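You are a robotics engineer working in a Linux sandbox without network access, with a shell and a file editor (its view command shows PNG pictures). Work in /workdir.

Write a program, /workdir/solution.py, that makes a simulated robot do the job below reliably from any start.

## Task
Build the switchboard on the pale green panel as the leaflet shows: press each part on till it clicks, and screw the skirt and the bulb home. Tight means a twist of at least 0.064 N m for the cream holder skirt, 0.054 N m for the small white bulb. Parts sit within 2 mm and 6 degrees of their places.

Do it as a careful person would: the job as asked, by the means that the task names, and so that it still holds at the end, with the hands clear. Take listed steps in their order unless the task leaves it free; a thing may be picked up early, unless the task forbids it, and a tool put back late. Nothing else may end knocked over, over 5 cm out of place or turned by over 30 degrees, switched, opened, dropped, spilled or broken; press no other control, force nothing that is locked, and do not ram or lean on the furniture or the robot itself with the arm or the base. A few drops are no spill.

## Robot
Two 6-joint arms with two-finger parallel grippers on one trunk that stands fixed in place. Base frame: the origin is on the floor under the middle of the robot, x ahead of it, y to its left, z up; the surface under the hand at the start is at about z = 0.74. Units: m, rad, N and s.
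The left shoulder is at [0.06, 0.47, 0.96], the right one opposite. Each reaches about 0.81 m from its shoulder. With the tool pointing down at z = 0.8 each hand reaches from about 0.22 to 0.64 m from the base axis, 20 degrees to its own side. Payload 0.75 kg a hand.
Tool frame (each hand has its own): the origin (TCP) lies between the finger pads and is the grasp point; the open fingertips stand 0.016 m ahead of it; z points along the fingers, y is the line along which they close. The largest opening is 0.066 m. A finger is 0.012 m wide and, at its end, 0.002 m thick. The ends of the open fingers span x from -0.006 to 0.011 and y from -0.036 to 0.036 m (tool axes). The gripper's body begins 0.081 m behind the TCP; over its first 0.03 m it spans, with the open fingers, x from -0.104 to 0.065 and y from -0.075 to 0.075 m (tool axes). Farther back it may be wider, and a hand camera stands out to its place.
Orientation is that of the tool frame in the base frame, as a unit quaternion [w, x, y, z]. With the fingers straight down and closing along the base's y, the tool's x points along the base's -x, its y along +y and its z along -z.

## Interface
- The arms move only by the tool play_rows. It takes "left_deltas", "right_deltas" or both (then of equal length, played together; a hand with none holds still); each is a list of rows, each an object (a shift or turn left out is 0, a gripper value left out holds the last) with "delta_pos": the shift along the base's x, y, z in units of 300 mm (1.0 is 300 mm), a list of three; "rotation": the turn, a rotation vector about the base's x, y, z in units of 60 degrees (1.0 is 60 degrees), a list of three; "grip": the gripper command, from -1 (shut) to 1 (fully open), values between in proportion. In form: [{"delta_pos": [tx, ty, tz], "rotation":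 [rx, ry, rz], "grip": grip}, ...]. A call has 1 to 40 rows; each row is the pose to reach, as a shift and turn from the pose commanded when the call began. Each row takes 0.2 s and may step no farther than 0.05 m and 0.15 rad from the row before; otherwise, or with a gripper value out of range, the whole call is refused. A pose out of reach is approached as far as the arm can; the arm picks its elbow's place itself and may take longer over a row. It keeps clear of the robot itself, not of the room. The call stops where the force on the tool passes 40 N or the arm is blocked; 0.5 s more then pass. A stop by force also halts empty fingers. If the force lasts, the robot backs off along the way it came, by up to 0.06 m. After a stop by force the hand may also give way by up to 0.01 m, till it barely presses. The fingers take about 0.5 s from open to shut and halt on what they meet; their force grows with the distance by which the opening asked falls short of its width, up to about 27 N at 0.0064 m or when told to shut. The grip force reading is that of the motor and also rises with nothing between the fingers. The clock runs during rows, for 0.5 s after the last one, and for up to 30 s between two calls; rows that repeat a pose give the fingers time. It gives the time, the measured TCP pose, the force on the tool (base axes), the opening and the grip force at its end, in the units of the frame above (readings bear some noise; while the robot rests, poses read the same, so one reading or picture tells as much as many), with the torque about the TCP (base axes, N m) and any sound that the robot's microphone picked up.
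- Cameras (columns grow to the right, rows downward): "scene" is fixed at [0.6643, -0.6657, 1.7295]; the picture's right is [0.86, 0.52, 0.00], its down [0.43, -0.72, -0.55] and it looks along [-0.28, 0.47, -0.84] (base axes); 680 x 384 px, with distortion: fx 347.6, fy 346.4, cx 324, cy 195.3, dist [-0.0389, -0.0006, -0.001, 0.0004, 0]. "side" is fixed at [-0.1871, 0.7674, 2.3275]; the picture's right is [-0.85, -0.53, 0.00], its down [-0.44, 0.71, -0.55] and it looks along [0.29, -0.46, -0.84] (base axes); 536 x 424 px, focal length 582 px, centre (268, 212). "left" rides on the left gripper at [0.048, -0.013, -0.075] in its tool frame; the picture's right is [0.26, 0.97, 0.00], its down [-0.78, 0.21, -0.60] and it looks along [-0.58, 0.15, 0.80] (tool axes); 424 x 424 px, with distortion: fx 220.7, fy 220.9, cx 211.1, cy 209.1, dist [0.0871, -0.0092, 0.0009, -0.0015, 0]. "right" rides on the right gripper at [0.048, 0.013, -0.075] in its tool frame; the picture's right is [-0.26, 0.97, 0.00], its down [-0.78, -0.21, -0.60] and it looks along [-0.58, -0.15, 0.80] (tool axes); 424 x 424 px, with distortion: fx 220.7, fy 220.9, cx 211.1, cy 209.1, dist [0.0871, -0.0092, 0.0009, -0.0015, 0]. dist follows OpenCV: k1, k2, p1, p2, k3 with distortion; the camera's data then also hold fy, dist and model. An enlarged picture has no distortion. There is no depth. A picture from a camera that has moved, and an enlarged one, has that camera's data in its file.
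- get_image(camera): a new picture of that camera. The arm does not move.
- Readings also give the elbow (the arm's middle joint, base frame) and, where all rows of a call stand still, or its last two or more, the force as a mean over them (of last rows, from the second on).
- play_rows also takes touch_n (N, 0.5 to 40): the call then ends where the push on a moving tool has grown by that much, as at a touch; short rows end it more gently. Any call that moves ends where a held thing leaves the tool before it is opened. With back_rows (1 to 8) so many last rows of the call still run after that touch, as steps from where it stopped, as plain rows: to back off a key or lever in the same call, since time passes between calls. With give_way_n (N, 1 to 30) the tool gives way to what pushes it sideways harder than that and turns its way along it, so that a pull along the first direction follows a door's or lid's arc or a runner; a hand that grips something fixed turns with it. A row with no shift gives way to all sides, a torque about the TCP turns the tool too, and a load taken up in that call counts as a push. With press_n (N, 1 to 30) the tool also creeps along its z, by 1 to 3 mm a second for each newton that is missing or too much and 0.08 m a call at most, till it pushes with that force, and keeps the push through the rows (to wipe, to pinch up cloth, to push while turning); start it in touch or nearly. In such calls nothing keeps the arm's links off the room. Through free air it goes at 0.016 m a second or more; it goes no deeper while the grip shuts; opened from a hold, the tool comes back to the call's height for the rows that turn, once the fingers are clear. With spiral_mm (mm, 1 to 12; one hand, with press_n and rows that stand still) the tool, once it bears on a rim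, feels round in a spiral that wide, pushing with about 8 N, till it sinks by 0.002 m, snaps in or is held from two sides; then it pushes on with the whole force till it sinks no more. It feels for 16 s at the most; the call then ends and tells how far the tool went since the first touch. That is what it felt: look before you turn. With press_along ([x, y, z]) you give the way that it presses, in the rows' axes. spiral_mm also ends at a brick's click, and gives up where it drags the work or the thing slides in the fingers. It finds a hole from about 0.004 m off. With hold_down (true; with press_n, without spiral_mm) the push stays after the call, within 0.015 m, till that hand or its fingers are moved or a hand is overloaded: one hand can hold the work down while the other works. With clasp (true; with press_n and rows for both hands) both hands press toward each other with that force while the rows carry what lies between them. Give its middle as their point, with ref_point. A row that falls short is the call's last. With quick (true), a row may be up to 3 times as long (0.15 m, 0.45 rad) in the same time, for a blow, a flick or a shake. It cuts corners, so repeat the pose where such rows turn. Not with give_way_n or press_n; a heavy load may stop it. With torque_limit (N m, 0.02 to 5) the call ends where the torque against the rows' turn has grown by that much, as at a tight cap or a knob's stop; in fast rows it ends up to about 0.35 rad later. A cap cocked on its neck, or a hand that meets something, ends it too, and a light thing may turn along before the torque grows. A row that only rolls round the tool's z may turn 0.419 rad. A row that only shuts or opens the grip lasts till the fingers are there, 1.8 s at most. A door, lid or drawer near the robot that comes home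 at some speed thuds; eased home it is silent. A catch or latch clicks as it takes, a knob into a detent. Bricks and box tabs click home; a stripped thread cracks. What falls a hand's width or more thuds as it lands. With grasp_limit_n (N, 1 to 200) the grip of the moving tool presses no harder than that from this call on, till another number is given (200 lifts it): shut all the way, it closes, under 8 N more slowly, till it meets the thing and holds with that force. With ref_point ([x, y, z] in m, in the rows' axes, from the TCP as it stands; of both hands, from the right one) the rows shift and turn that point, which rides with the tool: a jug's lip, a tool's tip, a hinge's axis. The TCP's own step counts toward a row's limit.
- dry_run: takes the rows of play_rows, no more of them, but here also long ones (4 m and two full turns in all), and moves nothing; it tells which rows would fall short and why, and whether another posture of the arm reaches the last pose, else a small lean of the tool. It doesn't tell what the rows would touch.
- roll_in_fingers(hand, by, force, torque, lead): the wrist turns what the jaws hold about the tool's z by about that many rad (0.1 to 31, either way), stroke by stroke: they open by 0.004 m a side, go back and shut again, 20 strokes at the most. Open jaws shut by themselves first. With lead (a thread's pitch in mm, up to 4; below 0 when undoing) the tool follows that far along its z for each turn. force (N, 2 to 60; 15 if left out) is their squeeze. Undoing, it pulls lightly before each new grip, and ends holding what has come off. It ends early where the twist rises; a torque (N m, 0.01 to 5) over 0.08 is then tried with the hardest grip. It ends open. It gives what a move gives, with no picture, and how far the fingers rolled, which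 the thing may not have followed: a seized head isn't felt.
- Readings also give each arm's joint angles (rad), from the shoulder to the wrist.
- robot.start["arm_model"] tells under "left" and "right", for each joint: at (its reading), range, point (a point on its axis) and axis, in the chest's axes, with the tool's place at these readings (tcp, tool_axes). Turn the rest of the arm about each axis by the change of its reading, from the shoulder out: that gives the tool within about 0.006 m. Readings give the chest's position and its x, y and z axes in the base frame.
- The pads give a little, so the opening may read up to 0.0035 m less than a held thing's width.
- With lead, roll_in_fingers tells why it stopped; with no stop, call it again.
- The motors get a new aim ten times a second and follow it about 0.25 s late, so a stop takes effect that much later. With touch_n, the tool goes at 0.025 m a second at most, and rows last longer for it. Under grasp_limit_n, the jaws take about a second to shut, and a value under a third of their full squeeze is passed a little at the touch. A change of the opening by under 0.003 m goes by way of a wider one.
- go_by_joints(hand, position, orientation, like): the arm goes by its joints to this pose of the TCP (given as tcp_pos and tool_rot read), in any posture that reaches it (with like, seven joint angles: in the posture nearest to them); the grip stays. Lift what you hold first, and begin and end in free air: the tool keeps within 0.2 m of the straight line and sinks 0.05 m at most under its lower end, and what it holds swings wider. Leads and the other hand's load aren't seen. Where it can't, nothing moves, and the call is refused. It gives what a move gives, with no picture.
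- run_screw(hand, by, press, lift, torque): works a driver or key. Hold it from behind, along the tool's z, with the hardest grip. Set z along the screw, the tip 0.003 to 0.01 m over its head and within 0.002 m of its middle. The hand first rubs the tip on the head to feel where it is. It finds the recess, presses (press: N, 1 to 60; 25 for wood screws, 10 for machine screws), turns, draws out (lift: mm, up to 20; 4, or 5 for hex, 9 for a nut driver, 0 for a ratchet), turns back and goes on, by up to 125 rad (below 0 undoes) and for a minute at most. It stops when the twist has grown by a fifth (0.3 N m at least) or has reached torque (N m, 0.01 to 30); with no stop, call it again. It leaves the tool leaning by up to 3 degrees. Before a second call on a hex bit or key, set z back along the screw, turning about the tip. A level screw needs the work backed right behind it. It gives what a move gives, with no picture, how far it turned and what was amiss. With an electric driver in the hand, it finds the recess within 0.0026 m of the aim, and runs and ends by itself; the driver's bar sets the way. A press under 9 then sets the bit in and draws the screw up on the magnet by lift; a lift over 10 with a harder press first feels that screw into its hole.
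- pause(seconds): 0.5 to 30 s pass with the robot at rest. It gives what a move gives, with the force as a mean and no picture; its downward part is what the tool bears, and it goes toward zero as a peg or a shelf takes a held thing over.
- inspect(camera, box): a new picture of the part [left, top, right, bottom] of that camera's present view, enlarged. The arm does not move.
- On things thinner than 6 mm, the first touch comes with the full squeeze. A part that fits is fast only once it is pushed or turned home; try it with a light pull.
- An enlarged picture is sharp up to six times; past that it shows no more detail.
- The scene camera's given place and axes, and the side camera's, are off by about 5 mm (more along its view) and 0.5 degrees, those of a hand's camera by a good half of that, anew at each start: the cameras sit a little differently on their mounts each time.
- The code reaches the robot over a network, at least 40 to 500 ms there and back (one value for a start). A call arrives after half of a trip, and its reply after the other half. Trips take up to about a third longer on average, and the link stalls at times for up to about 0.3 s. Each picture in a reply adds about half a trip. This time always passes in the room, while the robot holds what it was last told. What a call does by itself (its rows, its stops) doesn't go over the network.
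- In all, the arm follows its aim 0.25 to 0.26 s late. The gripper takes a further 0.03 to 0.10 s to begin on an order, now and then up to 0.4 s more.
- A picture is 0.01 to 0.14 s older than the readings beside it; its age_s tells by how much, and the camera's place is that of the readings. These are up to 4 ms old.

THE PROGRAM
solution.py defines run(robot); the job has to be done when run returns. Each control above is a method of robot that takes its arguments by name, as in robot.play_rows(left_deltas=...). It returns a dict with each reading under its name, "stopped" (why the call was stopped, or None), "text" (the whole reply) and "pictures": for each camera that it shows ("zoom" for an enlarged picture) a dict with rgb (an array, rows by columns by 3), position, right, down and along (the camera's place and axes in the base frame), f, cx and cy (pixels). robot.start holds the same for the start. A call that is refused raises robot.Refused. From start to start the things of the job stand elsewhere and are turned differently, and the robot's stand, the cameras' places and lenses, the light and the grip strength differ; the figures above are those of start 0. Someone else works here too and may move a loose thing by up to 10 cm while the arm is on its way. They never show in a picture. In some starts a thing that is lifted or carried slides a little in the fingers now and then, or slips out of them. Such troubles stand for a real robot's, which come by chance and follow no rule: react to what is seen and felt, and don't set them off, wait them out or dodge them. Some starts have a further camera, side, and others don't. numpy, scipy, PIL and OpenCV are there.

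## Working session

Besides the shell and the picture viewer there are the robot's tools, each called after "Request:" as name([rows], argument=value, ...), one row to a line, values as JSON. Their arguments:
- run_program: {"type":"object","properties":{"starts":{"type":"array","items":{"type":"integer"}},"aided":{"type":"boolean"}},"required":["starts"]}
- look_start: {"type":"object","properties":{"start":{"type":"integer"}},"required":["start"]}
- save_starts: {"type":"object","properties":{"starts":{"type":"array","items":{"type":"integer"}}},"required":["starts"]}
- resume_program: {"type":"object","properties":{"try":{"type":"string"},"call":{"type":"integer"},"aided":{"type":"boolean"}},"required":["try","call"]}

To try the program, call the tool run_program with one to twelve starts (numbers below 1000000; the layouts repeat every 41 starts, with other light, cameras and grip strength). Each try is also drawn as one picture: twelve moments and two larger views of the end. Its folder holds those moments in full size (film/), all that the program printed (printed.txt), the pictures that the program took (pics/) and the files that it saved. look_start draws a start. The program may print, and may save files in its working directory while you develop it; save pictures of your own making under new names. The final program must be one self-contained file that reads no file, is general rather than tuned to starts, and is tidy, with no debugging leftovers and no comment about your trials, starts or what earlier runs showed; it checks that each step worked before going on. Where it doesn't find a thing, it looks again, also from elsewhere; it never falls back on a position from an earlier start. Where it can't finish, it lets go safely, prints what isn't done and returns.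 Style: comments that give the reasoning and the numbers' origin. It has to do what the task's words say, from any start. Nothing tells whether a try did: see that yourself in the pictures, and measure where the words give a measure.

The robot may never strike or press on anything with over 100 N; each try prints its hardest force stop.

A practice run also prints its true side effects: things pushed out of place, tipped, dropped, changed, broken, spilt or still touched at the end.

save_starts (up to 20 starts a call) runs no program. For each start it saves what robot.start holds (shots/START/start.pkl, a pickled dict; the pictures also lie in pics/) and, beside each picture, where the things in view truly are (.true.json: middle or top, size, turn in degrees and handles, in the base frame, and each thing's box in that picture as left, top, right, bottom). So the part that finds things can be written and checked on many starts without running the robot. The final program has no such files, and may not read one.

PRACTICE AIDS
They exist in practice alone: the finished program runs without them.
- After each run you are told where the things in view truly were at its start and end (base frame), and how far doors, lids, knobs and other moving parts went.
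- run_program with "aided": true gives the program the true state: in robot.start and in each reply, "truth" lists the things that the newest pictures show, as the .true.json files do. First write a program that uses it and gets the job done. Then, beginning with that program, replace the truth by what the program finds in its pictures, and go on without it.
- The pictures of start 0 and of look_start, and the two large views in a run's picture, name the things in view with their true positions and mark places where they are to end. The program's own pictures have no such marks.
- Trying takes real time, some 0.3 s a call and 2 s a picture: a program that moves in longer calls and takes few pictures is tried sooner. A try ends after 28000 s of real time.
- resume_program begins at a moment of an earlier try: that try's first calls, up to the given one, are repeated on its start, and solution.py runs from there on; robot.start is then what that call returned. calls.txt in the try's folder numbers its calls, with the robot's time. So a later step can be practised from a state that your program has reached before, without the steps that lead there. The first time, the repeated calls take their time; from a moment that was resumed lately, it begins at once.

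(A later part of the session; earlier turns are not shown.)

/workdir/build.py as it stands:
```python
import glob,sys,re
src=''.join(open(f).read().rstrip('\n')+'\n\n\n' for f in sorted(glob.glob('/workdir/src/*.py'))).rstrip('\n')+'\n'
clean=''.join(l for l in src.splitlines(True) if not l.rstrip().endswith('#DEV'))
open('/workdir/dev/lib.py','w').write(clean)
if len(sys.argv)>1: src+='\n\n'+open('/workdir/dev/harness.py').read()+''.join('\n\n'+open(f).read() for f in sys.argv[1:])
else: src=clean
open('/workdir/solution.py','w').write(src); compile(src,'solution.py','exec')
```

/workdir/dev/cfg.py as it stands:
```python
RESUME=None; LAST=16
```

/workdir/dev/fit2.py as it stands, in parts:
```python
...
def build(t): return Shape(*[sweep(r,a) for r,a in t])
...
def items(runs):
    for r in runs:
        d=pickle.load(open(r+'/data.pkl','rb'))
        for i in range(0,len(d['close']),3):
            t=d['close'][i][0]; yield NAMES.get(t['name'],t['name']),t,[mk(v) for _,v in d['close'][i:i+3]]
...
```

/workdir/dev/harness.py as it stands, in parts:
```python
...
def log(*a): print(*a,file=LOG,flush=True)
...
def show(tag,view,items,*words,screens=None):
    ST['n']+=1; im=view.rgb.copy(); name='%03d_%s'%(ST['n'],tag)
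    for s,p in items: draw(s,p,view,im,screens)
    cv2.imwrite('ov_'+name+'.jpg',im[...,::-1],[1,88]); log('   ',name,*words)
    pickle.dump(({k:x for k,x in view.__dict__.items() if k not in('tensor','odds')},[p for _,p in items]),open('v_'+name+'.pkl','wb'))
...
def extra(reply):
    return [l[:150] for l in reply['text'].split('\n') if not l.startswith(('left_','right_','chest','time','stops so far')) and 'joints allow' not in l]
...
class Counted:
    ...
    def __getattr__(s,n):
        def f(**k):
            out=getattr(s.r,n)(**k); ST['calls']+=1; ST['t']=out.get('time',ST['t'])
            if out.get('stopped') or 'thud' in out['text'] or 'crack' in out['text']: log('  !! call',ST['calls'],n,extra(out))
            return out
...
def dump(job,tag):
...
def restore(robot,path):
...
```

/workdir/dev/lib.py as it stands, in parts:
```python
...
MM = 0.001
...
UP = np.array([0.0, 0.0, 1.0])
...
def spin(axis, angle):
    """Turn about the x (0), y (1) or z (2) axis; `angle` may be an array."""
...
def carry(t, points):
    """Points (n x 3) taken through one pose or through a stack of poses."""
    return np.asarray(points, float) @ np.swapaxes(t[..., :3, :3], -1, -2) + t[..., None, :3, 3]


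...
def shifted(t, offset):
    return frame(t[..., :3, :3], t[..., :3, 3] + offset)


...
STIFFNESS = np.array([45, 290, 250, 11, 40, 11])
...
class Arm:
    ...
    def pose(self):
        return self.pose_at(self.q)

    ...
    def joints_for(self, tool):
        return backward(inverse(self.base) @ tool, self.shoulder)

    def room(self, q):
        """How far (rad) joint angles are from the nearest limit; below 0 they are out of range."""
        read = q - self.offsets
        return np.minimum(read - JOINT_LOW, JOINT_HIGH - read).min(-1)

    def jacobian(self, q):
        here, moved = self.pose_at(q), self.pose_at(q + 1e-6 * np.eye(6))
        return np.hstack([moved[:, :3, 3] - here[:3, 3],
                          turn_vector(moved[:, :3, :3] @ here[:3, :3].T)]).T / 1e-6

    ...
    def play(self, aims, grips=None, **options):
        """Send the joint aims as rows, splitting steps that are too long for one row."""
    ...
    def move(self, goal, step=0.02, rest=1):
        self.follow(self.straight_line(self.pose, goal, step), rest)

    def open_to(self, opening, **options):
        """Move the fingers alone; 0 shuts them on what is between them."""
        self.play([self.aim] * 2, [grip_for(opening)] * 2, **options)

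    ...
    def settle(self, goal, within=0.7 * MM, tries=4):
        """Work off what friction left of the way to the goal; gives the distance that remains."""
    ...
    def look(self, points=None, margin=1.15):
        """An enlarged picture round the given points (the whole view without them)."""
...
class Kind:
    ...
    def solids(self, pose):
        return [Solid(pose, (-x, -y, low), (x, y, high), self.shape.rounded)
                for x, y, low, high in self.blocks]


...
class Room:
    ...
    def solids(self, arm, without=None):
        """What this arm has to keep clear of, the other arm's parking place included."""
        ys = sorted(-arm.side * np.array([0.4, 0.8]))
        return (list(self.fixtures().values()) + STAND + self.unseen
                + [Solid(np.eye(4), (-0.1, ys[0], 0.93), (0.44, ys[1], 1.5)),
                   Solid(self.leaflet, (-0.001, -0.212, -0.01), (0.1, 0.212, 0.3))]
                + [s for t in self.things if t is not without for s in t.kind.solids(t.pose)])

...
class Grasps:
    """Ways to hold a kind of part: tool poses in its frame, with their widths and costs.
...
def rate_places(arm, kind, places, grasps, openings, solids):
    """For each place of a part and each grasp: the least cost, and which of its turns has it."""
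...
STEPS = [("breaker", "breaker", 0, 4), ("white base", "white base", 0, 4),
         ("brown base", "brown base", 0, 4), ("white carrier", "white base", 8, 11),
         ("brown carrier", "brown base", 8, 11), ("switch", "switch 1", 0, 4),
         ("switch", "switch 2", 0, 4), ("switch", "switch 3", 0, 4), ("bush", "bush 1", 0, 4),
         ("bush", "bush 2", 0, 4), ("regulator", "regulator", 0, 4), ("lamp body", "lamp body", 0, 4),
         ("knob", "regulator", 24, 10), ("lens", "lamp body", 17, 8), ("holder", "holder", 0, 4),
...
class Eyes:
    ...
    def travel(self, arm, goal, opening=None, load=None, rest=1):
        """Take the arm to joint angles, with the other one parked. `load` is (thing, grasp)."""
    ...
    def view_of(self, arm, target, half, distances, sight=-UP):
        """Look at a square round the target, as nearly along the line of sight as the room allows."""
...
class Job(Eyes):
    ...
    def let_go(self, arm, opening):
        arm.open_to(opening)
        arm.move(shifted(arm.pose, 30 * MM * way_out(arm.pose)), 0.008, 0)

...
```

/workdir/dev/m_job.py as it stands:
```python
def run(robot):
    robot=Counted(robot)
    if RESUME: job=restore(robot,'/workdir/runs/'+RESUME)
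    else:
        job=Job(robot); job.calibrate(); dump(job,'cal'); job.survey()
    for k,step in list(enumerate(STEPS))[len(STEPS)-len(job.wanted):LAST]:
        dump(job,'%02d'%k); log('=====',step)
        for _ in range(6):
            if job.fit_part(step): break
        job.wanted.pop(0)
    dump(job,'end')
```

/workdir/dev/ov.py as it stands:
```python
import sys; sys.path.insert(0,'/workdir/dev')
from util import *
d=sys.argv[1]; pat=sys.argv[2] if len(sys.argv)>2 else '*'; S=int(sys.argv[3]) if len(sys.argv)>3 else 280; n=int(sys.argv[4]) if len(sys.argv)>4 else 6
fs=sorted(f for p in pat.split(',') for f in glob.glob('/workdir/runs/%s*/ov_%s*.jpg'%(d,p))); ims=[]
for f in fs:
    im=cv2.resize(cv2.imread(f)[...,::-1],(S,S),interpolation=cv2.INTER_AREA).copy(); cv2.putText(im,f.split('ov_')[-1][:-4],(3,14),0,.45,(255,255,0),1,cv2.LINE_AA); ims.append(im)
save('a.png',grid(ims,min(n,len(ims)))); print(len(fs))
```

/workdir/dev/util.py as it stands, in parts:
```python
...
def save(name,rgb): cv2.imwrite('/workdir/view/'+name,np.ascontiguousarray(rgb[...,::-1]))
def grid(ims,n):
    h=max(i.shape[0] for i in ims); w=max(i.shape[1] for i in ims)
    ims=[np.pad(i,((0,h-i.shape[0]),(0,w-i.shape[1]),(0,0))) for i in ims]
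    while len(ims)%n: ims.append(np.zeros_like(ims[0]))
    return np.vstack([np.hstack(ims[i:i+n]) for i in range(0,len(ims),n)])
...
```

```bash
cd /workdir
grep -v "_see\|_lying\|_held\|_panel" runs/013_start0/log.txt | cut -c1-170; du -sh runs/013_start0; df -h /workdir | tail -1
```

```text
cal 22 [ 0.41 -0.07  0.76] [0.   0.   0.63] 0.24057775151955962
== state cal call 54 t 138 real 99
    001_survey holder 13 q0.41 (390 -609); white base 0 q0.60 (514 100); outlet base 0 q0.73 (372 -509); regulator 16 q0.69 (303 -299); bulb 77 q0.49 (277 -414); cover 0 
== state 00 call 97 t 197 real 158
===== ('breaker', 'breaker', 0, 4)
  plan left total 10.6 take 0.0 pinch [ 0.    0.   14.75] lean in part 0 0.0 w 32
  at [ 0.06 -0.79 -0.11] [ 0.9 -1.4  0.6]
  place: direct inf via 0.0 + 9.9 [0.36 0.14 0.75] up 1.0
  down [ 2.08 -1.95 -0.35] [ 2.6 -3.7  7.3]
  plan right total 2.8 take 0.9 pinch [ 0.    0.   14.75] lean in part 38 1.0 w 32
  at [ 0.13 -0.03  0.24] [ -7.7 -22.3   6.9]
     mouth [0.41 0.17 7.85] [-0.18  0.1  -0.13] [-6.  -7.9  2.9] 30.9 []
     in [-0.23 -0.23  1.16] [-0.17 -0.1  -0.15] [ -9.8 -12.7   5.1] 30.9 []
     F4 [-0.96 -0.29  0.32] [-0.36 -0.37 -0.69] [-2.9 -3.8  8. ] 30.9 []
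     F8 [-1.2  -0.48 -0.76] [-0.72 -0.97 -0.93] [-1.1 -0.9 10.9] 30.9 ['heard: snap']
== state 01 call 146 t 292 real 252
===== ('white base', 'white base', 0, 4)
  plan left total 10.7 take 0.3 pinch [ 0.    0.   11.75] lean in part 23 -1.0 w 27
  at [-0.7   0.78  1.18] [-10.6  12.7  -0.5]
  place: direct inf via 0.3 + 9.7 [0.49 0.02 0.75] up 1.0
  down [ 0.68 -0.63  0.36] [ 5.6 -7.6  6.9]
  plan right total 2.7 take 0.5 pinch [ 0.  0. 17.] lean in part 30 1.0 w 54
  at [ 0.74 -0.29 -0.04] [-6.7 -6.2 -4.3]
     mouth [0.11 0.58 7.55] [ 0.01 -0.05  0.01] [8.7 5.7 0.1] 53.1 []
     in [ 0.1  -0.3   2.07] [ 0.14  0.12 -0.32] [-0.9 -1.8  6.9] 53.1 []
     F4 [ 0.2  -1.15  0.84] [ 0.3   0.21 -0.01] [-7.  -2.4  8.5] 53.1 ['heard: snap']
== state 02 call 199 t 386 real 354
===== ('brown base', 'brown base', 0, 4)
  plan left total 14.5 take 2.2 pinch [ 0.    0.   11.75] lean in part 38 1.0 w 54
  at [-1.78  1.04 -1.58] [-20.1   6.8   4.8]
  place: direct inf via 0.8 + 10.5 [0.35 0.15 0.75] up 1.0
  down [ 0.2  -0.38 -0.48] [-16.9  15.4   6.7]
  plan right total 3.5 take 1.2 pinch [ 0.  0. 17.] lean in part 38 -1.0 w 27
  at [-0.1   0.93  1.14] [11.2 18.2 -4.9]
     mouth [-0.09 -0.51  7.69] [-0.1  -0.03  0.11] [-9.5 -8.8  4.5] 25.8 []
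     in [ 0.42 -0.08  1.55] [-0.11 -0.02 -0.28] [-7.6 -6.5  5.6] 25.8 []
     F4 [0.53 0.29 0.58] [ 0.28  0.01 -0.38] [1.3 2.  7.7] 26.1 ['heard: snap']
== state 03 call 250 t 481 real 452
===== ('white carrier', 'white base', 8, 11)
  plan left total 7.5 take 0.0 pinch [ 0.   0.  15.5] lean in part 0 0.0 w 23
  at [ 0.13  0.54 -0.59] [14.6 -7.5 -5.1]
  place: direct inf via 0.0 + 7.5 [0.28 0.01 0.74] up 1.0
  down [ 0.48 -0.8  -0.1 ] [-0.5  1.4  7.9]
  plan right total 0.5 take 0.0 pinch [ 0.  0. 22.] lean in part 0 0.0 w 23
  at [ 0.04 -0.32 -1.13] [ 1.1  1.1 -5.7]
     mouth [ 0.15 -0.31 13.8 ] [ 0.08  0.14 -0.12] [ 5.9  6.2 -0.6] 22.0 []
     in [ 0.47 -0.6   8.01] [-0.02  0.27 -0.16] [ 5.4  5.2 17. ] 22.0 []
     F4 [-0.75 -0.59  4.6 ] [ 0.09  0.03 -0.28] [-9.4 -8.4 12.1] 22.0 []
     F8 [-1.09 -1.02  1.1 ] [ 0.09 -0.08 -0.3 ] [-7.2 -5.3 11.6] 22.0 ['heard: snap']
== state 04 call 303 t 584 real 562
===== ('brown carrier', 'brown base', 8, 11)
  plan left total 7.5 take 0.0 pinch [ 0.   0.  15.5] lean in part 0 0.0 w 23
  at [-0.52 -0.08 -0.61] [-0.6  0.4  3.9]
  place: direct inf via 0.0 + 7.5 [0.35 0.01 0.75] up 1.0
  down [-0.83  1.98 -0.24] [-6.4 10.   7.7]
  plan right total 0.6 take 0.0 pinch [ 0.  0. 22.] lean in part 0 0.0 w 23
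  at [0.24 0.79 0.07] [15.7 23.9 -5.3]
     mouth [ 0.52  0.49 13.92] [-0.18  0.18  0.06] [-17.4 -11.8   0.6] 22.0 []
     in [0.62 0.9  7.61] [-0.16  0.29 -0.21] [ 2.   1.8 14.3] 22.0 []
     F4 [0.33 0.69 7.21] [-0.16  0.3  -0.1 ] [-1.2  0.2 17.9] 22.0 []
     F8 [-0.35 -0.43  6.69] [ 0.06  0.17 -0.1 ] [-1.1  0.2 21.7] 22.0 []
     F12 [-1.12 -0.64  0.28] [ 0.17 -0.17 -0.12] [ 1.8  0.2 16.7] 22.0 ['heard: snap']
== state 05 call 352 t 687 real 664
===== ('switch', 'switch 1', 0, 4)
  plan right total 1.4 take 0.2 pinch [ 0.  0. 15.] lean in part 23 -1.0 w 24
  at [-0.42 -0.23 -0.37] [18.4 23.7 -7.5]
     mouth [-0.06  0.34  6.83] [-0.1   0.22 -0.04] [ 5.5  8.6 -7.3] 23.0 []
     in [0.51 0.27 2.44] [ 0.   -0.02 -0.04] [2.8 3.7 6.6] 23.0 []
     F4 [0.23 0.21 1.65] [ 0.13 -0.02 -0.14] [ 5.3  9.5 10.6] 23.0 ['heard: snap']
== state 06 call 378 t 726 real 704
===== ('switch', 'switch 2', 0, 4)
  plan right total 4.4 take 1.6 pinch [ 0.  0. 15.] lean in part 38 -1.0 w 24
  at [-0.89 -0.29 -0.02] [-17.4 -11.   -1.3]
     mouth [-0.21  0.27  6.95] [ 0.32 -0.07 -0.04] [1.4 4.9 4.3] 23.2 []
     in [0.61 0.68 1.97] [ 0.38 -0.19  0.08] [-7.5 -9.5  7.5] 23.2 []
     F4 [-0.33  0.42  1.06] [ 0.33  0.32 -0.06] [-4.8 -7.9  7.7] 23.2 ['heard: snap']
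== state 07 call 404 t 769 real 746
===== ('switch', 'switch 3', 0, 4)
  plan right total 1.7 take 0.1 pinch [ 0.  0. 15.] lean in part 15 -1.0 w 44
  at [-0.77  0.22 -0.67] [2.9 7.3 4.3]
     mouth [1.78 1.49 9.13] [ 0.02  0.22 -0.05] [-10.  -11.1  -2.5] 42.9 []
     in [ 0.23 -0.27  1.84] [ 0.2   0.06 -0.03] [1.7 1.4 9.6] 42.9 []
     F4 [-0.43 -0.86  0.85] [ 0.18 -0.09 -0.14] [-5.  -7.1 12.3] 42.9 ['heard: snap']
== state 08 call 437 t 830 real 804
===== ('bush', 'bush 1', 0, 4)
  plan left total 1.6 take 0.2 pinch [ 0.  0. 14.] lean in part 23 1.0 w 14
  at [-0.27 -0.21  0.43] [-11.2   7.7   6. ]
     mouth [0.13 0.06 7.53] [ 0.17 -0.2   0.14] [ 3.5 -7.2 -0.3] 12.4 []
     in [-0.79  0.45  0.56] [-0.02 -0.4   0.06] [-2.5  9.5  8.7] 12.4 ['heard: snap']
== state 09 call 459 t 868 real 836
===== ('bush', 'bush 2', 0, 4)
  plan left total 2.5 take 0.5 pinch [ 0.  0. 14.] lean in part 30 -1.0 w 14
  at [-0.15 -0.33 -0.13] [-10.7   4.4   5. ]
  place: direct inf via 0.5 + 7.6 [ 0.28 -0.13  0.74] up 1.0
  down [ 0.28 -0.56  0.6 ] [ 2.5 -0.4  8.7]
  plan right total 0.6 take 0.0 pinch [ 0.  0. 14.] lean in part 0 0.0 w 14
  at [0.12 0.93 0.06] [ 3.2  6.  -3.8]
     mouth [0.09 0.02 7.34] [-0.08 -0.15  0.01] [ -9.2 -12.6   3.8] 12.9 []
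     in [-0.39  1.13  1.26] [ 0.16 -0.14 -0.16] [-2.2 -2.4  7.3] 12.9 []
     F4 [-0.38  1.01  0.25] [ 0.16 -0.14 -0.17] [-1.5 -2.   8.9] 12.8 ['heard: snap']
== state 10 call 506 t 945 real 914
===== ('regulator', 'regulator', 0, 4)
  plan right total 1.2 take 0.0 pinch [ 0.  0. 20.] lean in part 15 1.0 w 46
  at [ 0.09 -0.1   0.42] [3.  3.3 5.8]
     mouth [0.95 0.38 7.97] [ 0.11 -0.11  0.34] [ 9.9  6.1 -0.3] 45.2 []
     in [0.05 0.33 1.17] [ 0.06 -0.    0.08] [-2.5 -0.5  6.8] 45.2 []
     F4 [0.06 0.42 0.26] [ 0.06 -0.    0.07] [-0.4 -0.9  9.7] 45.2 ['heard: snap']
== state 11 call 530 t 978 real 949
===== ('lamp body', 'lamp body', 0, 4)
  plan left total 10.9 take 1.8 pinch [ 0.   0.  14.5] lean in part 38 1.0 w 18
  at [ 0.25 -0.95 -0.22] [ 21.4 -11.9  -9.5]
  place: direct inf via 0.7 + 7.7 [ 0.26 -0.    0.74] up 1.0
  down [ 1.41 -0.54  0.45] [ 5.5 -4.5  7.1]
  plan right total 0.7 take 0.0 pinch [ 0.   0.  14.5] lean in part 0 0.0 w 18
  at [ 0.18  0.57 -0.74] [1.7 4.6 4.9]
     mouth [0.9  0.04 7.38] [ 0.32 -0.08 -0.05] [-9.1 -6.1  1.4] 16.6 []
     in [ 0.32 -0.68  2.2 ] [ 0.24 -0.01  0.01] [0.7 0.4 6. ] 16.6 []
     F4 [-0.08 -1.29  0.9 ] [ 0.01 -0.12 -0.08] [-2.7 -3.   8.8] 16.6 ['heard: snap']
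== state 12 call 580 t 1065 real 1023
===== ('knob', 'regulator', 24, 10)
  plan right total 0.6 take 0.0 pinch [ 0.  0. 12.] lean in part 0 0.0 w 24
  at [1.4  0.84 0.55] [-5.8 -0.8  5.2]
     mouth [-0.4  -0.49 12.86] [-0.16  0.11  0.02] [ 9.6  8.  -1.1] 22.5 []
     in [-0.4   0.18  3.34] [-0.12 -0.14  0.08] [-0.9  0.4 11.5] 22.6 []
     F4 [-0.78  0.29  2.45] [-0.08  0.08 -0.15] [-4.8 -3.2 15.6] 22.6 ['heard: snap']
== state 13 call 609 t 1107 real 1070
===== ('lens', 'lamp body', 17, 8)
  plan left total 8.1 take 0.0 pinch [ 0.  0. 11.] lean in part 0 0.0 w 18
  at [-0.   -0.78 -1.03] [-1.1 -0.8  6.1]
  place: direct inf via 0.0 + 7.5 [0.27 0.   0.74] up 1.0
  down [ 0.53  0.62 -0.1 ] [-6.6 14.4  8.6]
  plan right total 0.5 take 0.0 pinch [ 0.  0. 11.] lean in part 0 0.0 w 18
  at [ 0.33  0.2  -0.37] [0.2 1.5 4.9]
     mouth [ 0.16  0.62 11.78] [-0.09 -0.22 -0.1 ] [17.3 10.4 -3.8] 17.1 []
     in [0.41 0.91 1.57] [-0.11 -0.2  -0.09] [2.5 2.5 6.3] 17.1 ['heard: pop']
     F4 [0.02 0.69 0.17] [-0.11 -0.2  -0.1 ] [-1.3 -0.6  9.9] 17.1 ['heard: snap']
== state 14 call 659 t 1197 real 1157
===== ('holder', 'holder', 0, 4)
  plan right total 0.0 take 0.0 pinch [ 0.   0.  21.5] lean in part 8 -1.0 w 30
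  at [-0.54  0.96 -0.79] [-9.5  5.2  3.5]
     mouth [0.21 0.2  7.29] [0.01 0.03 0.24] [-0.7 -0.2  3.8] 29.7 []
     in [-1.25 -0.39  2.58] [0.1  0.36 0.11] [-5.9 -1.8 12.2] 29.7 ['heard: snap']
== state 15 call 686 t 1242 real 1203
===== ('outlet base', 'outlet base', 0, 4)
  plan right total 2.0 take 0.0 pinch [ 0.  0. 11.] lean in part 0 0.0 w 44
  at [-0.81 -0.01  0.08] [ 5.1 -0.3  6.5]
     mouth [0.27 0.04 7.1 ] [ 0.1   0.09 -0.05] [-0.9 -1.2  5.8] 42.7 []
     in [ 0.25 -2.39  3.67] [ 0.34 -0.03 -0.06] [ 2.5  1.1 14.1] 42.7 ['heard: snap']
== state end call 715 t 1292 real 1264
168M	runs/013_start0
/dev/vda        252G  2.1G   80G   3% /
```

View /workdir/runs/013_start0/film.png

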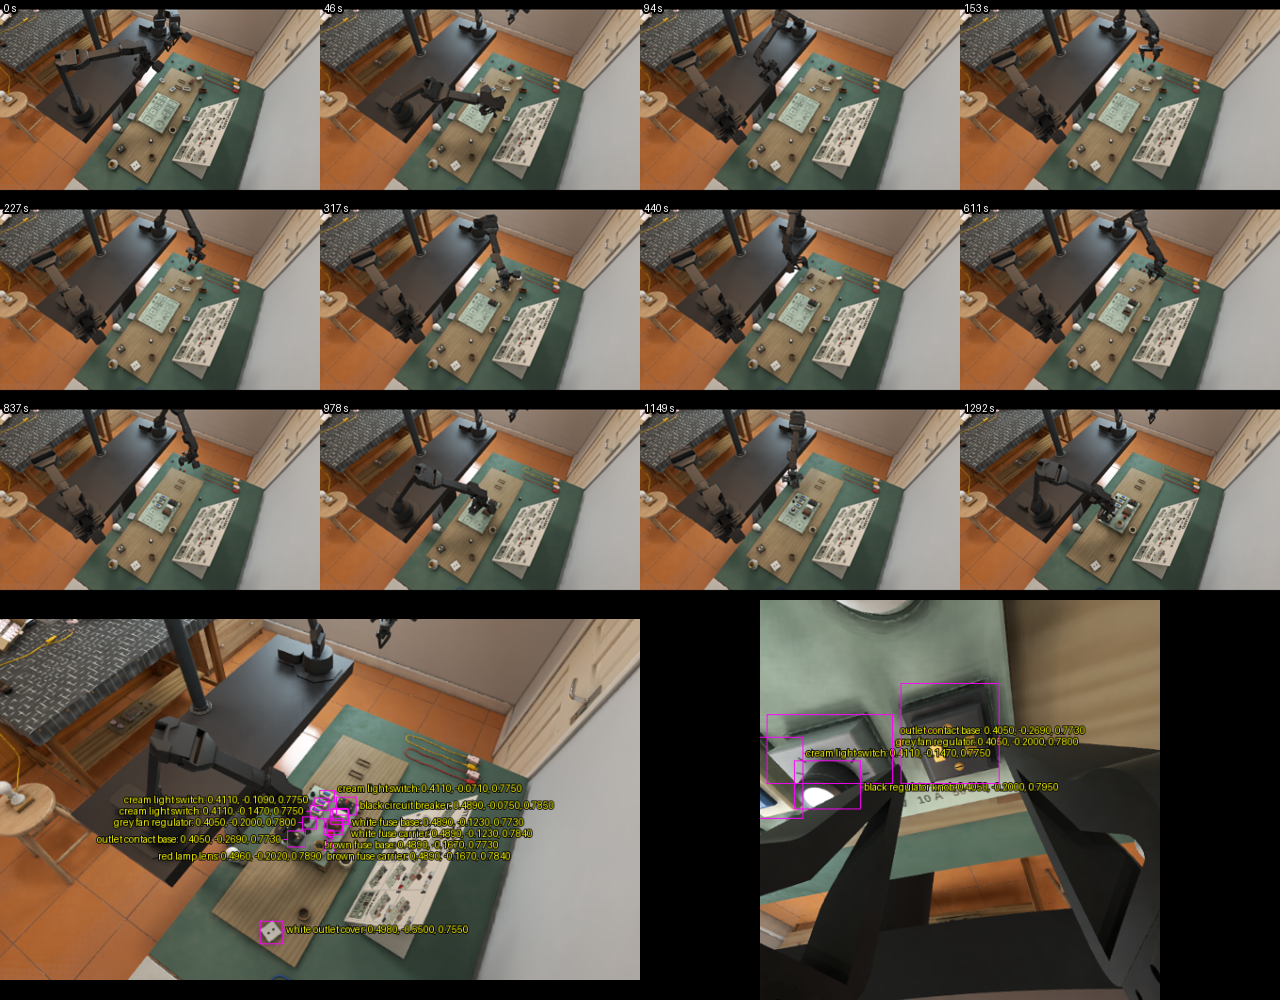

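```bash
cd /workdir && sed -n 655,659p runs/013_start0/calls.txt | cut -c1-200; ls runs/013_start0 | grep -v "^ov_\|^v_"; grep "_lying\|_held\|_panel\|=====" runs/013_start0/log.txt | awk '/=====/{printf "\n%s %s: ",$2,$3; next}{printf "%s%s/%s ",substr($1,1,3),substr($1,5,1),substr($3,2)}'; echo; grep "_see " runs/013_start0/log.txt | grep q0 | cut -c5-80 | tr '\n' '|'; echo; grep -A22 "= ('lens" runs/013_start0/log.txt | tail -14;  head -3 runs/013_start0/log.txt | tail -1
```

```text
655 1190.7 s play_rows
656 1192.6 s play_rows
657 1193.6 s play_rows
658 1195.8 s play_rows
659 1197.4 s play_rows
calls.txt
film
film.png
log.txt
pics
printed.txt
solution.py
state_00.pkl
state_01.pkl
state_02.pkl
state_03.pkl
state_04.pkl
state_05.pkl
state_06.pkl
state_07.pkl
state_08.pkl
state_09.pkl
state_10.pkl
state_11.pkl
state_12.pkl
state_13.pkl
state_14.pkl
state_15.pkl
state_cal.pkl
state_end.pkl

('breaker', 'breaker',: 004l/.70 005h/.68 006h/.74 009l/.72 010h/.69 011h/.69 012p/.64 013h/.65 014p/.61 015h/.66 016p/.59 
('white base',: 019l/.79 020h/.77 021h/.76 024l/.83 025h/.74 026h/.72 027p/.62 028h/.70 029p/.60 
('brown base',: 032l/.75 033h/.72 034h/.74 037l/.74 038h/.67 039h/.54 040p/.59 041h/.52 042p/.59 
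('white carrier',: 045l/.87 046h/.77 047h/.82 050l/.84 051h/.79 052h/.60 053p/.62 054h/.62 055p/.61 
('brown carrier',: 058l/.79 059h/.78 060h/.69 063l/.72 064h/.70 065h/.67 066p/.59 067h/.61 068p/.63 
('switch', 'switch: 071l/.82 072h/.63 073h/.61 074p/.53 075h/.62 076p/.54 
('switch', 'switch: 079l/.81 080h/.69 081h/.55 082p/.57 083h/.57 084p/.54 
('switch', 'switch: 087l/.80 088h/.58 089h/.74 090p/.60 091h/.76 092p/.61 
('bush', 'bush: 095l/.85 096h/.85 097h/.80 098p/.74 099h/.67 100p/.73 
('bush', 'bush: 103l/.91 104h/.91 105h/.86 108l/.89 109h/.78 110h/.72 111p/.65 112h/.72 113p/.63 
('regulator', 'regulator',: 116l/.76 117h/.69 118h/.60 119p/.72 120h/.45 121p/.70 
('lamp body',: 124l/.84 125h/.75 126h/.78 129l/.78 130h/.74 131h/.67 132p/.71 133h/.70 134p/.71 
('knob', 'regulator',: 137l/.70 138h/.69 139h/.72 140p/.77 141h/.72 142p/.74 
('lens', 'lamp: 145l/.81 146h/.74 147h/.75 150l/.85 151h/.80 152h/.70 153p/.65 154h/.65 155p/.67 
('holder', 'holder',: 158l/.66 159h/.53 160h/.48 161p/.59 162h/.47 163p/.56 
('outlet base',: 166l/.82 167h/.79 168h/.73 169p/.63 170h/.69 171p/.67 172h/.66 173p/.65 
002_see breaker 0 q0.72 (446 331)|007_see breaker 0 q0.76 (359 140)|017_see white base 0 q0.83 (514 100)|022_see white base 0 q0.80 (490 21)|030_see brown base 11 q0.79 (623 157)|035_see brown base 0 q0.62 (353 150)|043_see white carrier 0 q0.90 (553 241)|048_see white carrier 0 q0.86 (279 8)|056_see brown carrier 0 q0.78 (517 180)|061_see brown carrier 0 q0.76 (344 12)|069_see switch 0 q0.85 (429 43)|077_see switch 16 q0.77 (618 -122)|085_see switch 0 q0.86 (321 74)|093_see bush 0 q0.88 (380 268)|101_see bush 0 q0.89 (286 312)|106_see bush 0 q0.69 (286 -126)|114_see regulator 14 q0.72 (304 -300)|122_see lamp body 0 q0.61 (634 82)|127_see lamp body 0 q0.48 (267 -3)|135_see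 knob 0 q0.70 (499 -372)|143_see lens 0 q0.82 (415 272)|148_see lens 0 q0.79 (275 1)|156_see holder 13 q0.59 (389 -609)|164_see outlet base 0 q0.73 (373 -508)|
  down [ 0.53  0.62 -0.1 ] [-6.6 14.4  8.6]
    148_see lens 0 q0.79 (275 1)
    149_see
  plan right total 0.5 take 0.0 pinch [ 0.  0. 11.] lean in part 0 0.0 w 18
    150_lying share 0.85 purity 0.42 [ 1.25  0.97 -0.31]
  at [ 0.33  0.2  -0.37] [0.2 1.5 4.9]
    151_held share 0.80 w 17.1 [-0.7   0.38  0.18] [-0.13 -1.19 -0.01]
    152_held share 0.70 w 17.1 [0.06 0.02 0.24] [-0.03 -1.02 -0.01]
    153_panel share 0.65 [ 1.2   0.33 -1.94] [-0.09  0.03  0.27]
    154_held share 0.65 w 17.1 [ 0.01 -0.09  0.24] [ 0.06 -0.17  0.  ]
    155_panel share 0.67 [ 1.52  0.5  -1.67] [ 0.01 -0.14  0.29]
     mouth [ 0.16  0.62 11.78] [-0.09 -0.22 -0.1 ] [17.3 10.4 -3.8] 17.1 []
     in [0.41 0.91 1.57] [-0.11 -0.2  -0.09] [2.5 2.5 6.3] 17.1 ['heard: pop']
     F4 [0.02 0.69 0.17] [-0.11 -0.2  -0.1 ] [-1.3 -0.6  9.9] 17.1 ['heard: snap']
    001_survey holder 13 q0.41 (390 -609); white base 0 q0.60 (514 100); outlet base 0 q0.73 (372 -509); regulator 16 q0.69 (303 -299); bulb 77 q0.49 (277 -414); cover 0 q0.59 (502 -543); switch 0 q0.71 (321 73); breaker 0 q0.56 (446 331); white base 167 q0.59 (690 -395); brown carrier 0 q0.58 (517 180); switch 16 q0.72 (618 -122); switch 0 q0.67 (429 43); white carrier 0 q0.67 (553 241); brown base 5 q0.45 (622 158); knob 0 q0.57 (499 -372); lamp body 0 q0.44 (634 82); skirt 3 q0.27 (580 -243); bush 0 q0.76 (380 269); lens 0 q0.64 (414 272); bush 0 q0.66 (286 313)
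```

```bash
cd /workdir && python3 dev/ov.py 013 '152,155,156,157,158,159,162,163' 424 4
```

```text
8
```

View /workdir/view/a.png

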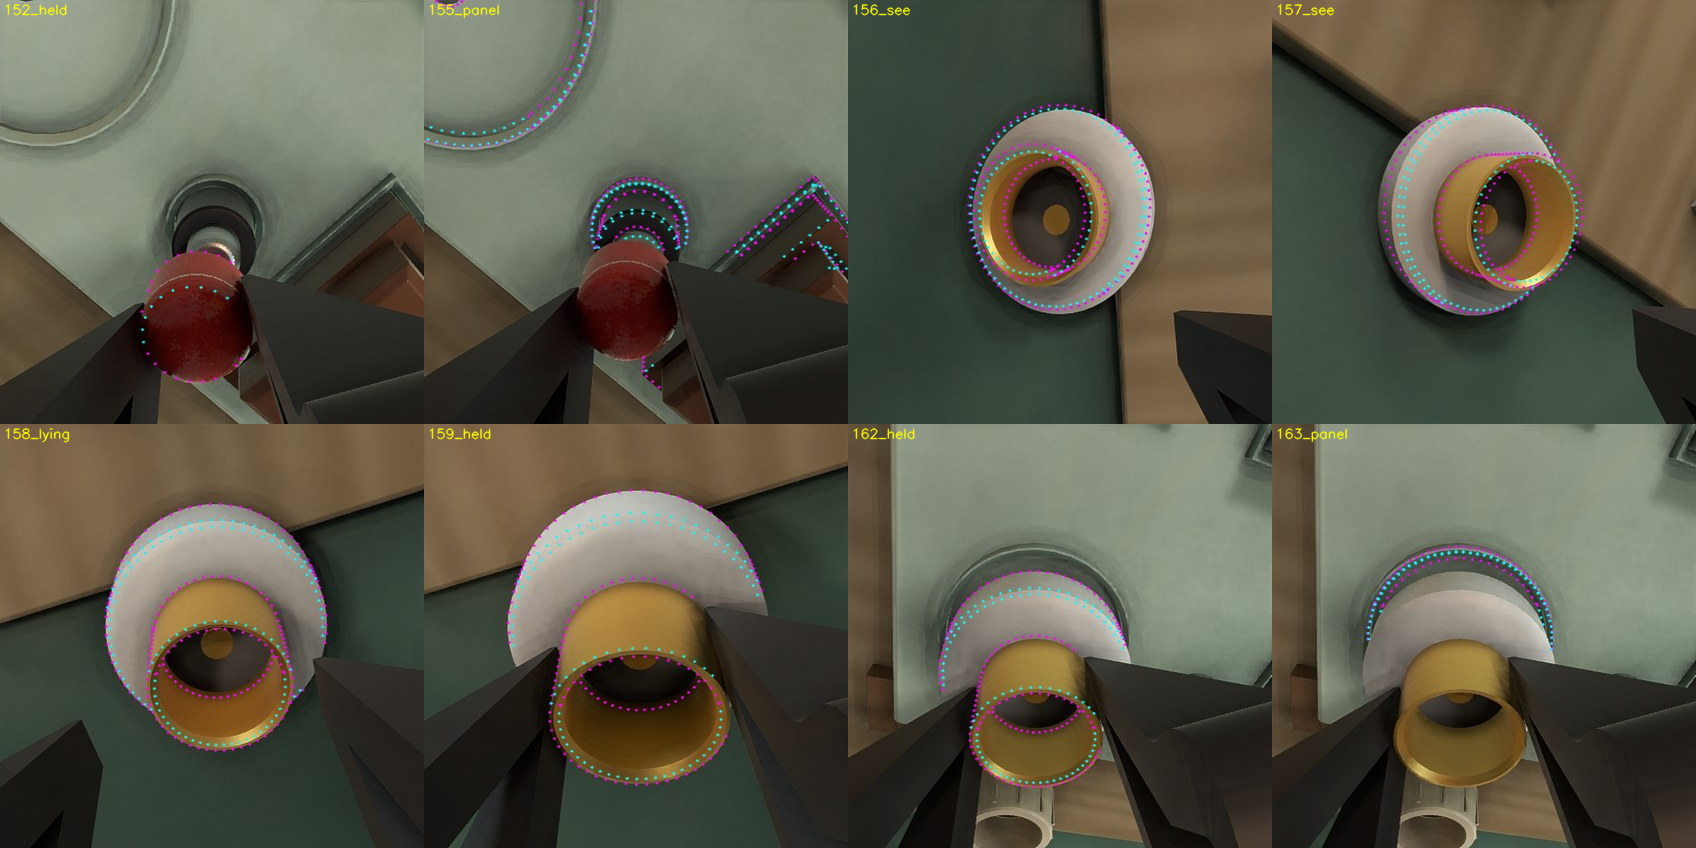

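```bash
cd /workdir && cat > dev/m_pull.py <<'EOF'
def run(robot):
    robot=Counted(robot); job=restore(robot,'/workdir/runs/013_start0/state_end.pkl'); a=job.active; room=job.room; out=[]
    for name in ('skirt','bulb','holder'):
        t=next(t for t in room.things if t.name==name); vs=[]
        az=np.arctan2(*(t.middle-a.shoulder)[1::-1])
        for daz,el in ((0,0),(1.3,.7),(-1.3,.7),(1,1.1),(-1,1.1)):
            v=job.view_of(a,t.middle,t.kind.shape.radius+6*MM,(.14,.19),spin(2,az+daz)@spin(1,-el)@-UP); vs.append({k:x for k,x in v.__dict__.items()})
        out.append((name,t.pose,vs))
    pickle.dump(out,open('close.pkl','wb'))
    for name in ('lens','knob','brown carrier','bush','switch'):
        t=next(t for t in room.things if t.name==name); G=Grasps(t.kind); so=room.solids(a,t)
        c,k=rate_places(a,t.kind,t.pose[None],G.poses,G.widths+8*MM,so); g=(c[0]+G.costs).argmin(); tool=t.pose@t.kind.turns[k[0,g]]@G.poses[g]; w=G.widths[g]
        job.travel(a,a.joints_for(shifted(tool,.035*UP)),w+8*MM); a.move(shifted(tool,.015*UP),.008); a.move(tool,.005); a.settle(tool); a.open_to(0)
        z0=a.pose[:3,3].copy(); log(name,'closed',a.width,a.force,extra(a.reply)); slack,give=a.aim,a.jacobian(a.q)[:3].T@UP/STIFFNESS
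        for F in range(2,36,2):
            st=a.play([slack+F*give]); d=(a.pose[:3,3]-z0)*1e3; log('  F',F,d,a.force,'%.1f'%(a.width*1e3),extra(a.reply))
            if st or d[2]>7 or 'pop' in a.reply['text']: break
        v=a.look(carry(t.pose,t.kind.shape.corners),2.5); show('pulled',v,[])
        for F in range(F,-22,-4):
            st=a.play([slack+F*give]); d=(a.pose[:3,3]-z0)*1e3
            if extra(a.reply): log('  back',F,d,a.force,extra(a.reply))
            if st or 'snap' in a.reply['text']: break
        log(sorted(a.reply)) if name=='lens' else 0
        job.let_go(a,w+6*MM)
EOF
python3 build.py dev/m_pull.py
```

```text
(no output)
```

Request:
resume_program(try="013_start0", call=715)

```text
start 0: the program ran to its end; ended at 1500 s after 151 calls; force stops 0; side effects: none; picture: runs/014_start0/film.png
truly, at the start (base frame, m): black circuit breaker middle [0.453, 0.325, 0.761], turned 171.0 degrees; white fuse base middle [0.517, 0.093, 0.758], turned 111.0 degrees; white fuse carrier middle [0.558, 0.234, 0.762], turned 137.0 degrees; brown fuse base middle [0.626, 0.149, 0.755], turned 118.0 degrees; brown fuse carrier middle [0.521, 0.173, 0.762], turned 170.0 degrees; cream light switch middle [0.618, -0.129, 0.758], turned 110.0 degrees; cream light switch middle [0.323, 0.069, 0.761], turned -112.0 degrees; cream light switch middle [0.43, 0.037, 0.761], turned 161.0 degrees; rubber cable bush middle [0.292, 0.309, 0.748], turned 177.0 degrees; rubber cable bush middle [0.385, 0.263, 0.748], turned 73.0 degrees; pilot lamp body middle [0.637, 0.074, 0.752], turned -161.0 degrees; red lamp lens middle [0.42, 0.266, 0.748], turned -18.0 degrees; grey fan regulator middle [0.301, -0.304, 0.763], turned -82.0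 degrees; black regulator knob middle [0.497, -0.379, 0.757], turned -52.0 degrees; outlet contact base middle [0.369, -0.514, 0.759], turned -109.0 degrees; white outlet cover middle [0.498, -0.55, 0.755], turned -111.0 degrees
truly, at the end (base frame, m): black circuit breaker middle [0.489, -0.074, 0.787], turned 89.0 degrees; white fuse base middle [0.488, -0.122, 0.775], turned 90.0 degrees; white fuse carrier middle [0.489, -0.122, 0.786], turned 90.0 degrees; brown fuse base middle [0.488, -0.166, 0.775], turned -90.0 degrees; brown fuse carrier middle [0.486, -0.167, 0.795], turned -90.0 degrees; cream light switch middle [0.41, -0.108, 0.781], turned 91.0 degrees; cream light switch middle [0.41, -0.146, 0.781], turned 90.0 degrees; cream light switch middle [0.41, -0.07, 0.781], turned 91.0 degrees; rubber cable bush middle [0.365, -0.129, 0.78], turned -76.0 degrees; rubber cable bush middle [0.365, -0.089, 0.78], turned -89.0 degrees; pilot lamp body middle [0.495, -0.202, 0.779], turned -28.0 degrees; red lamp lens middle [0.496, -0.202, 0.792], turned -150.0 degrees; grey fan regulator middle [0.405, -0.199, 0.787], turned -91.0 degrees; black regulator knob middle [0.405, -0.199, 0.802], turned -6.0 degrees; outlet contact base middle [0.404, -0.268, 0.779], turned 89.0 degrees; white outlet cover middle [0.498, -0.55, 0.755], turned -111.0 degrees
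```

```bash
cd /workdir; cat runs/014*/log.txt | cut -c1-420
```

```text
lens closed 0.0169 [18.8 10.7  1. ] []
  F 2 [-0.42 -0.08 -0.01] [-0.8 -0.3 -1.8] 16.9 []
  F 4 [0.28 0.32 2.2 ] [14.   7.4 -6.1] 16.9 []
  F 6 [0.08 0.13 3.2 ] [-3.8 -2.5 -7.9] 16.9 []
  F 8 [3.38 2.01 8.54] [15.6  9.9 -5.7] 16.9 []
    001_pulled
['chest axes', 'chest position', 'left_elbow', 'left_finger_force', 'left_ft_force', 'left_joint angles', 'left_tcp_pos', 'left_tool_rot', 'left_width', 'left_wrist_torque', 'pictures', "right joints allow a turn about the tool's z of", 'right_elbow', 'right_finger_force', 'right_ft_force', 'right_joint angles', 'right_tcp_pos', 'right_tool_rot', 'right_width', 'right_wrist_torque', 'stopped', 'text', 'time']
knob closed 0.023 [-5.4 -6.5  4.8] ['heard: snap']
  F 2 [ 0.03 -0.08  0.03] [-0.6 -1.7  1.8] 23.0 []
  F 4 [ 0.02 -0.09  0.02] [2.7 2.  3.4] 23.0 []
  F 6 [ 0.02 -0.09  0.12] [-3.4 -4.6  0.5] 23.0 []
  F 8 [0.02 0.01 0.32] [-3.  -2.5  2.4] 23.0 []
  F 10 [0.01 0.03 0.72] [1.6 1.5 0.3] 23.0 []
  F 12 [0.11 0.03 0.72] [-3.9 -2.3 -2.6] 22.9 []
  F 14 [0.12 0.03 0.73] [ 1.8  0.4 -4.6] 22.9 []
  F 16 [0.12 0.13 0.83] [-10.   -7.2  -5.5] 22.9 []
  F 18 [0.51 0.54 1.03] [-5.1 -4.9 -4.4] 22.9 ['heard: pop']
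    002_pulled
brown carrier closed 0.0219 [2.6 2.  0.2] []
  F 2 [ 0.1  -0.01  0.2 ] [10.9  8.6  0. ] 21.9 []
  F 4 [ 0.3  -0.11  0.3 ] [-4.  -2.6 -3. ] 21.9 []
  F 6 [1.09 0.4  2.8 ] [ 2.2  1.7 -7.7] 21.9 []
  F 8 [1.6  0.32 3.92] [ 4.3  2.8 -7.6] 21.9 []
  F 10 [4.51 1.21 7.86] [ 9.7  8.7 -6. ] 21.9 []
    003_pulled
bush closed 0.012 [ 8.3 10.9  0.6] ['heard: pop']
  F 2 [-0.12 -0.2   0.29] [ 8.3 11.6 -3.9] 12.0 ['heard: snap']
  F 4 [-0.   -0.01 -0.01] [ 2.8  2.4 -4.3] 12.0 []
  F 6 [ 0.01 -0.1   0.21] [ 2.6  5.  -6.2] 12.0 []
  F 8 [ 0.11 -0.08  0.52] [ 5.9  7.3 -6.3] 12.0 []
  F 10 [0.12 0.01 0.93] [ 8.6 12.9 -5.7] 12.0 []
  F 12 [0.3  0.13 2.33] [  1.3   1.1 -13.2] 12.0 []
  F 14 [0.5  0.45 3.74] [  6.6   9.3 -11. ] 12.0 []
  F 16 [0.79 0.15 4.84] [ -2.6  -2.8 -13.6] 12.0 []
  F 18 [0.78 0.26 5.54] [  7.8  11.2 -12.7] 12.0 []
  F 20 [0.87 0.27 6.04] [ -5.5  -4.2 -15.6] 12.0 []
  F 22 [1.06 0.38 6.84] [ -0.7  -0.6 -14.2] 12.0 []
  F 24 [1.03 0.5  7.93] [ -7.1  -8.2 -14.6] 12.0 []
    004_pulled
switch closed 0.0287 [-10.6 -13.2   3.6] []
  F 2 [0.1 0.  0. ] [-4.9 -4.3  3.9] 28.7 []
  F 4 [0.2 0.  0.2] [-15.5 -17.9   0.4] 28.7 []
  F 6 [0.3  0.01 0.3 ] [-7.3 -9.6  0.7] 28.7 []
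  F 8 [ 0.57 -0.3   0.27] [-3.4 -4.9 -0.1] 28.8 []
  F 10 [1.37 0.39 0.96] [ -9.7 -12.8  -1.8] 23.3 ['heard: pop']
    005_pulled
  back 10 [1.57 0.39 1.17] [-4.1 -5.9 -2.5] ['heard: snap']
```

```bash
cd /workdir
python3 dev/ov.py 014 '*' 340 5
```

```text
5
```

View /workdir/view/a.png

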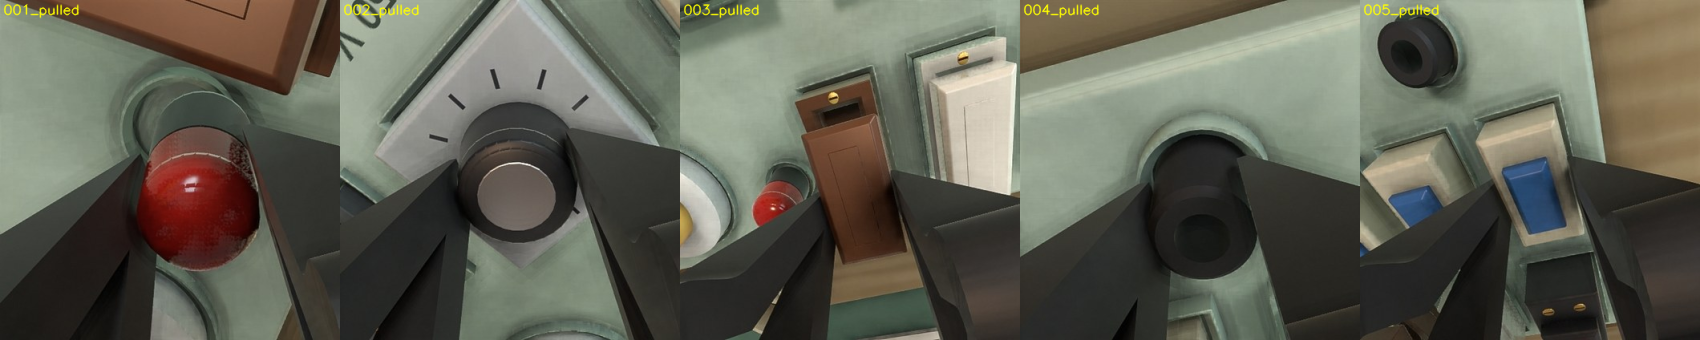

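```bash
cd /workdir && sed -i "s/if out.get('stopped') or 'thud' in out\['text'\] or 'crack' in out\['text'\]: log/if out.get('stopped') or 'heard' in out['text']: log/" dev/harness.py && cat > /tmp/c.py <<'EOF'
import sys; sys.path.insert(0,'/workdir/dev')
from fit2 import *
D=pickle.load(open('runs/014_start0/close.pkl','rb'))
save('a.png',grid([cv2.resize(v['rgb'],(340,340),interpolation=cv2.INTER_AREA) for n,p,vs in D for v in vs],5))
EOF
python3 /tmp/c.py
```

```text
(no output)
```

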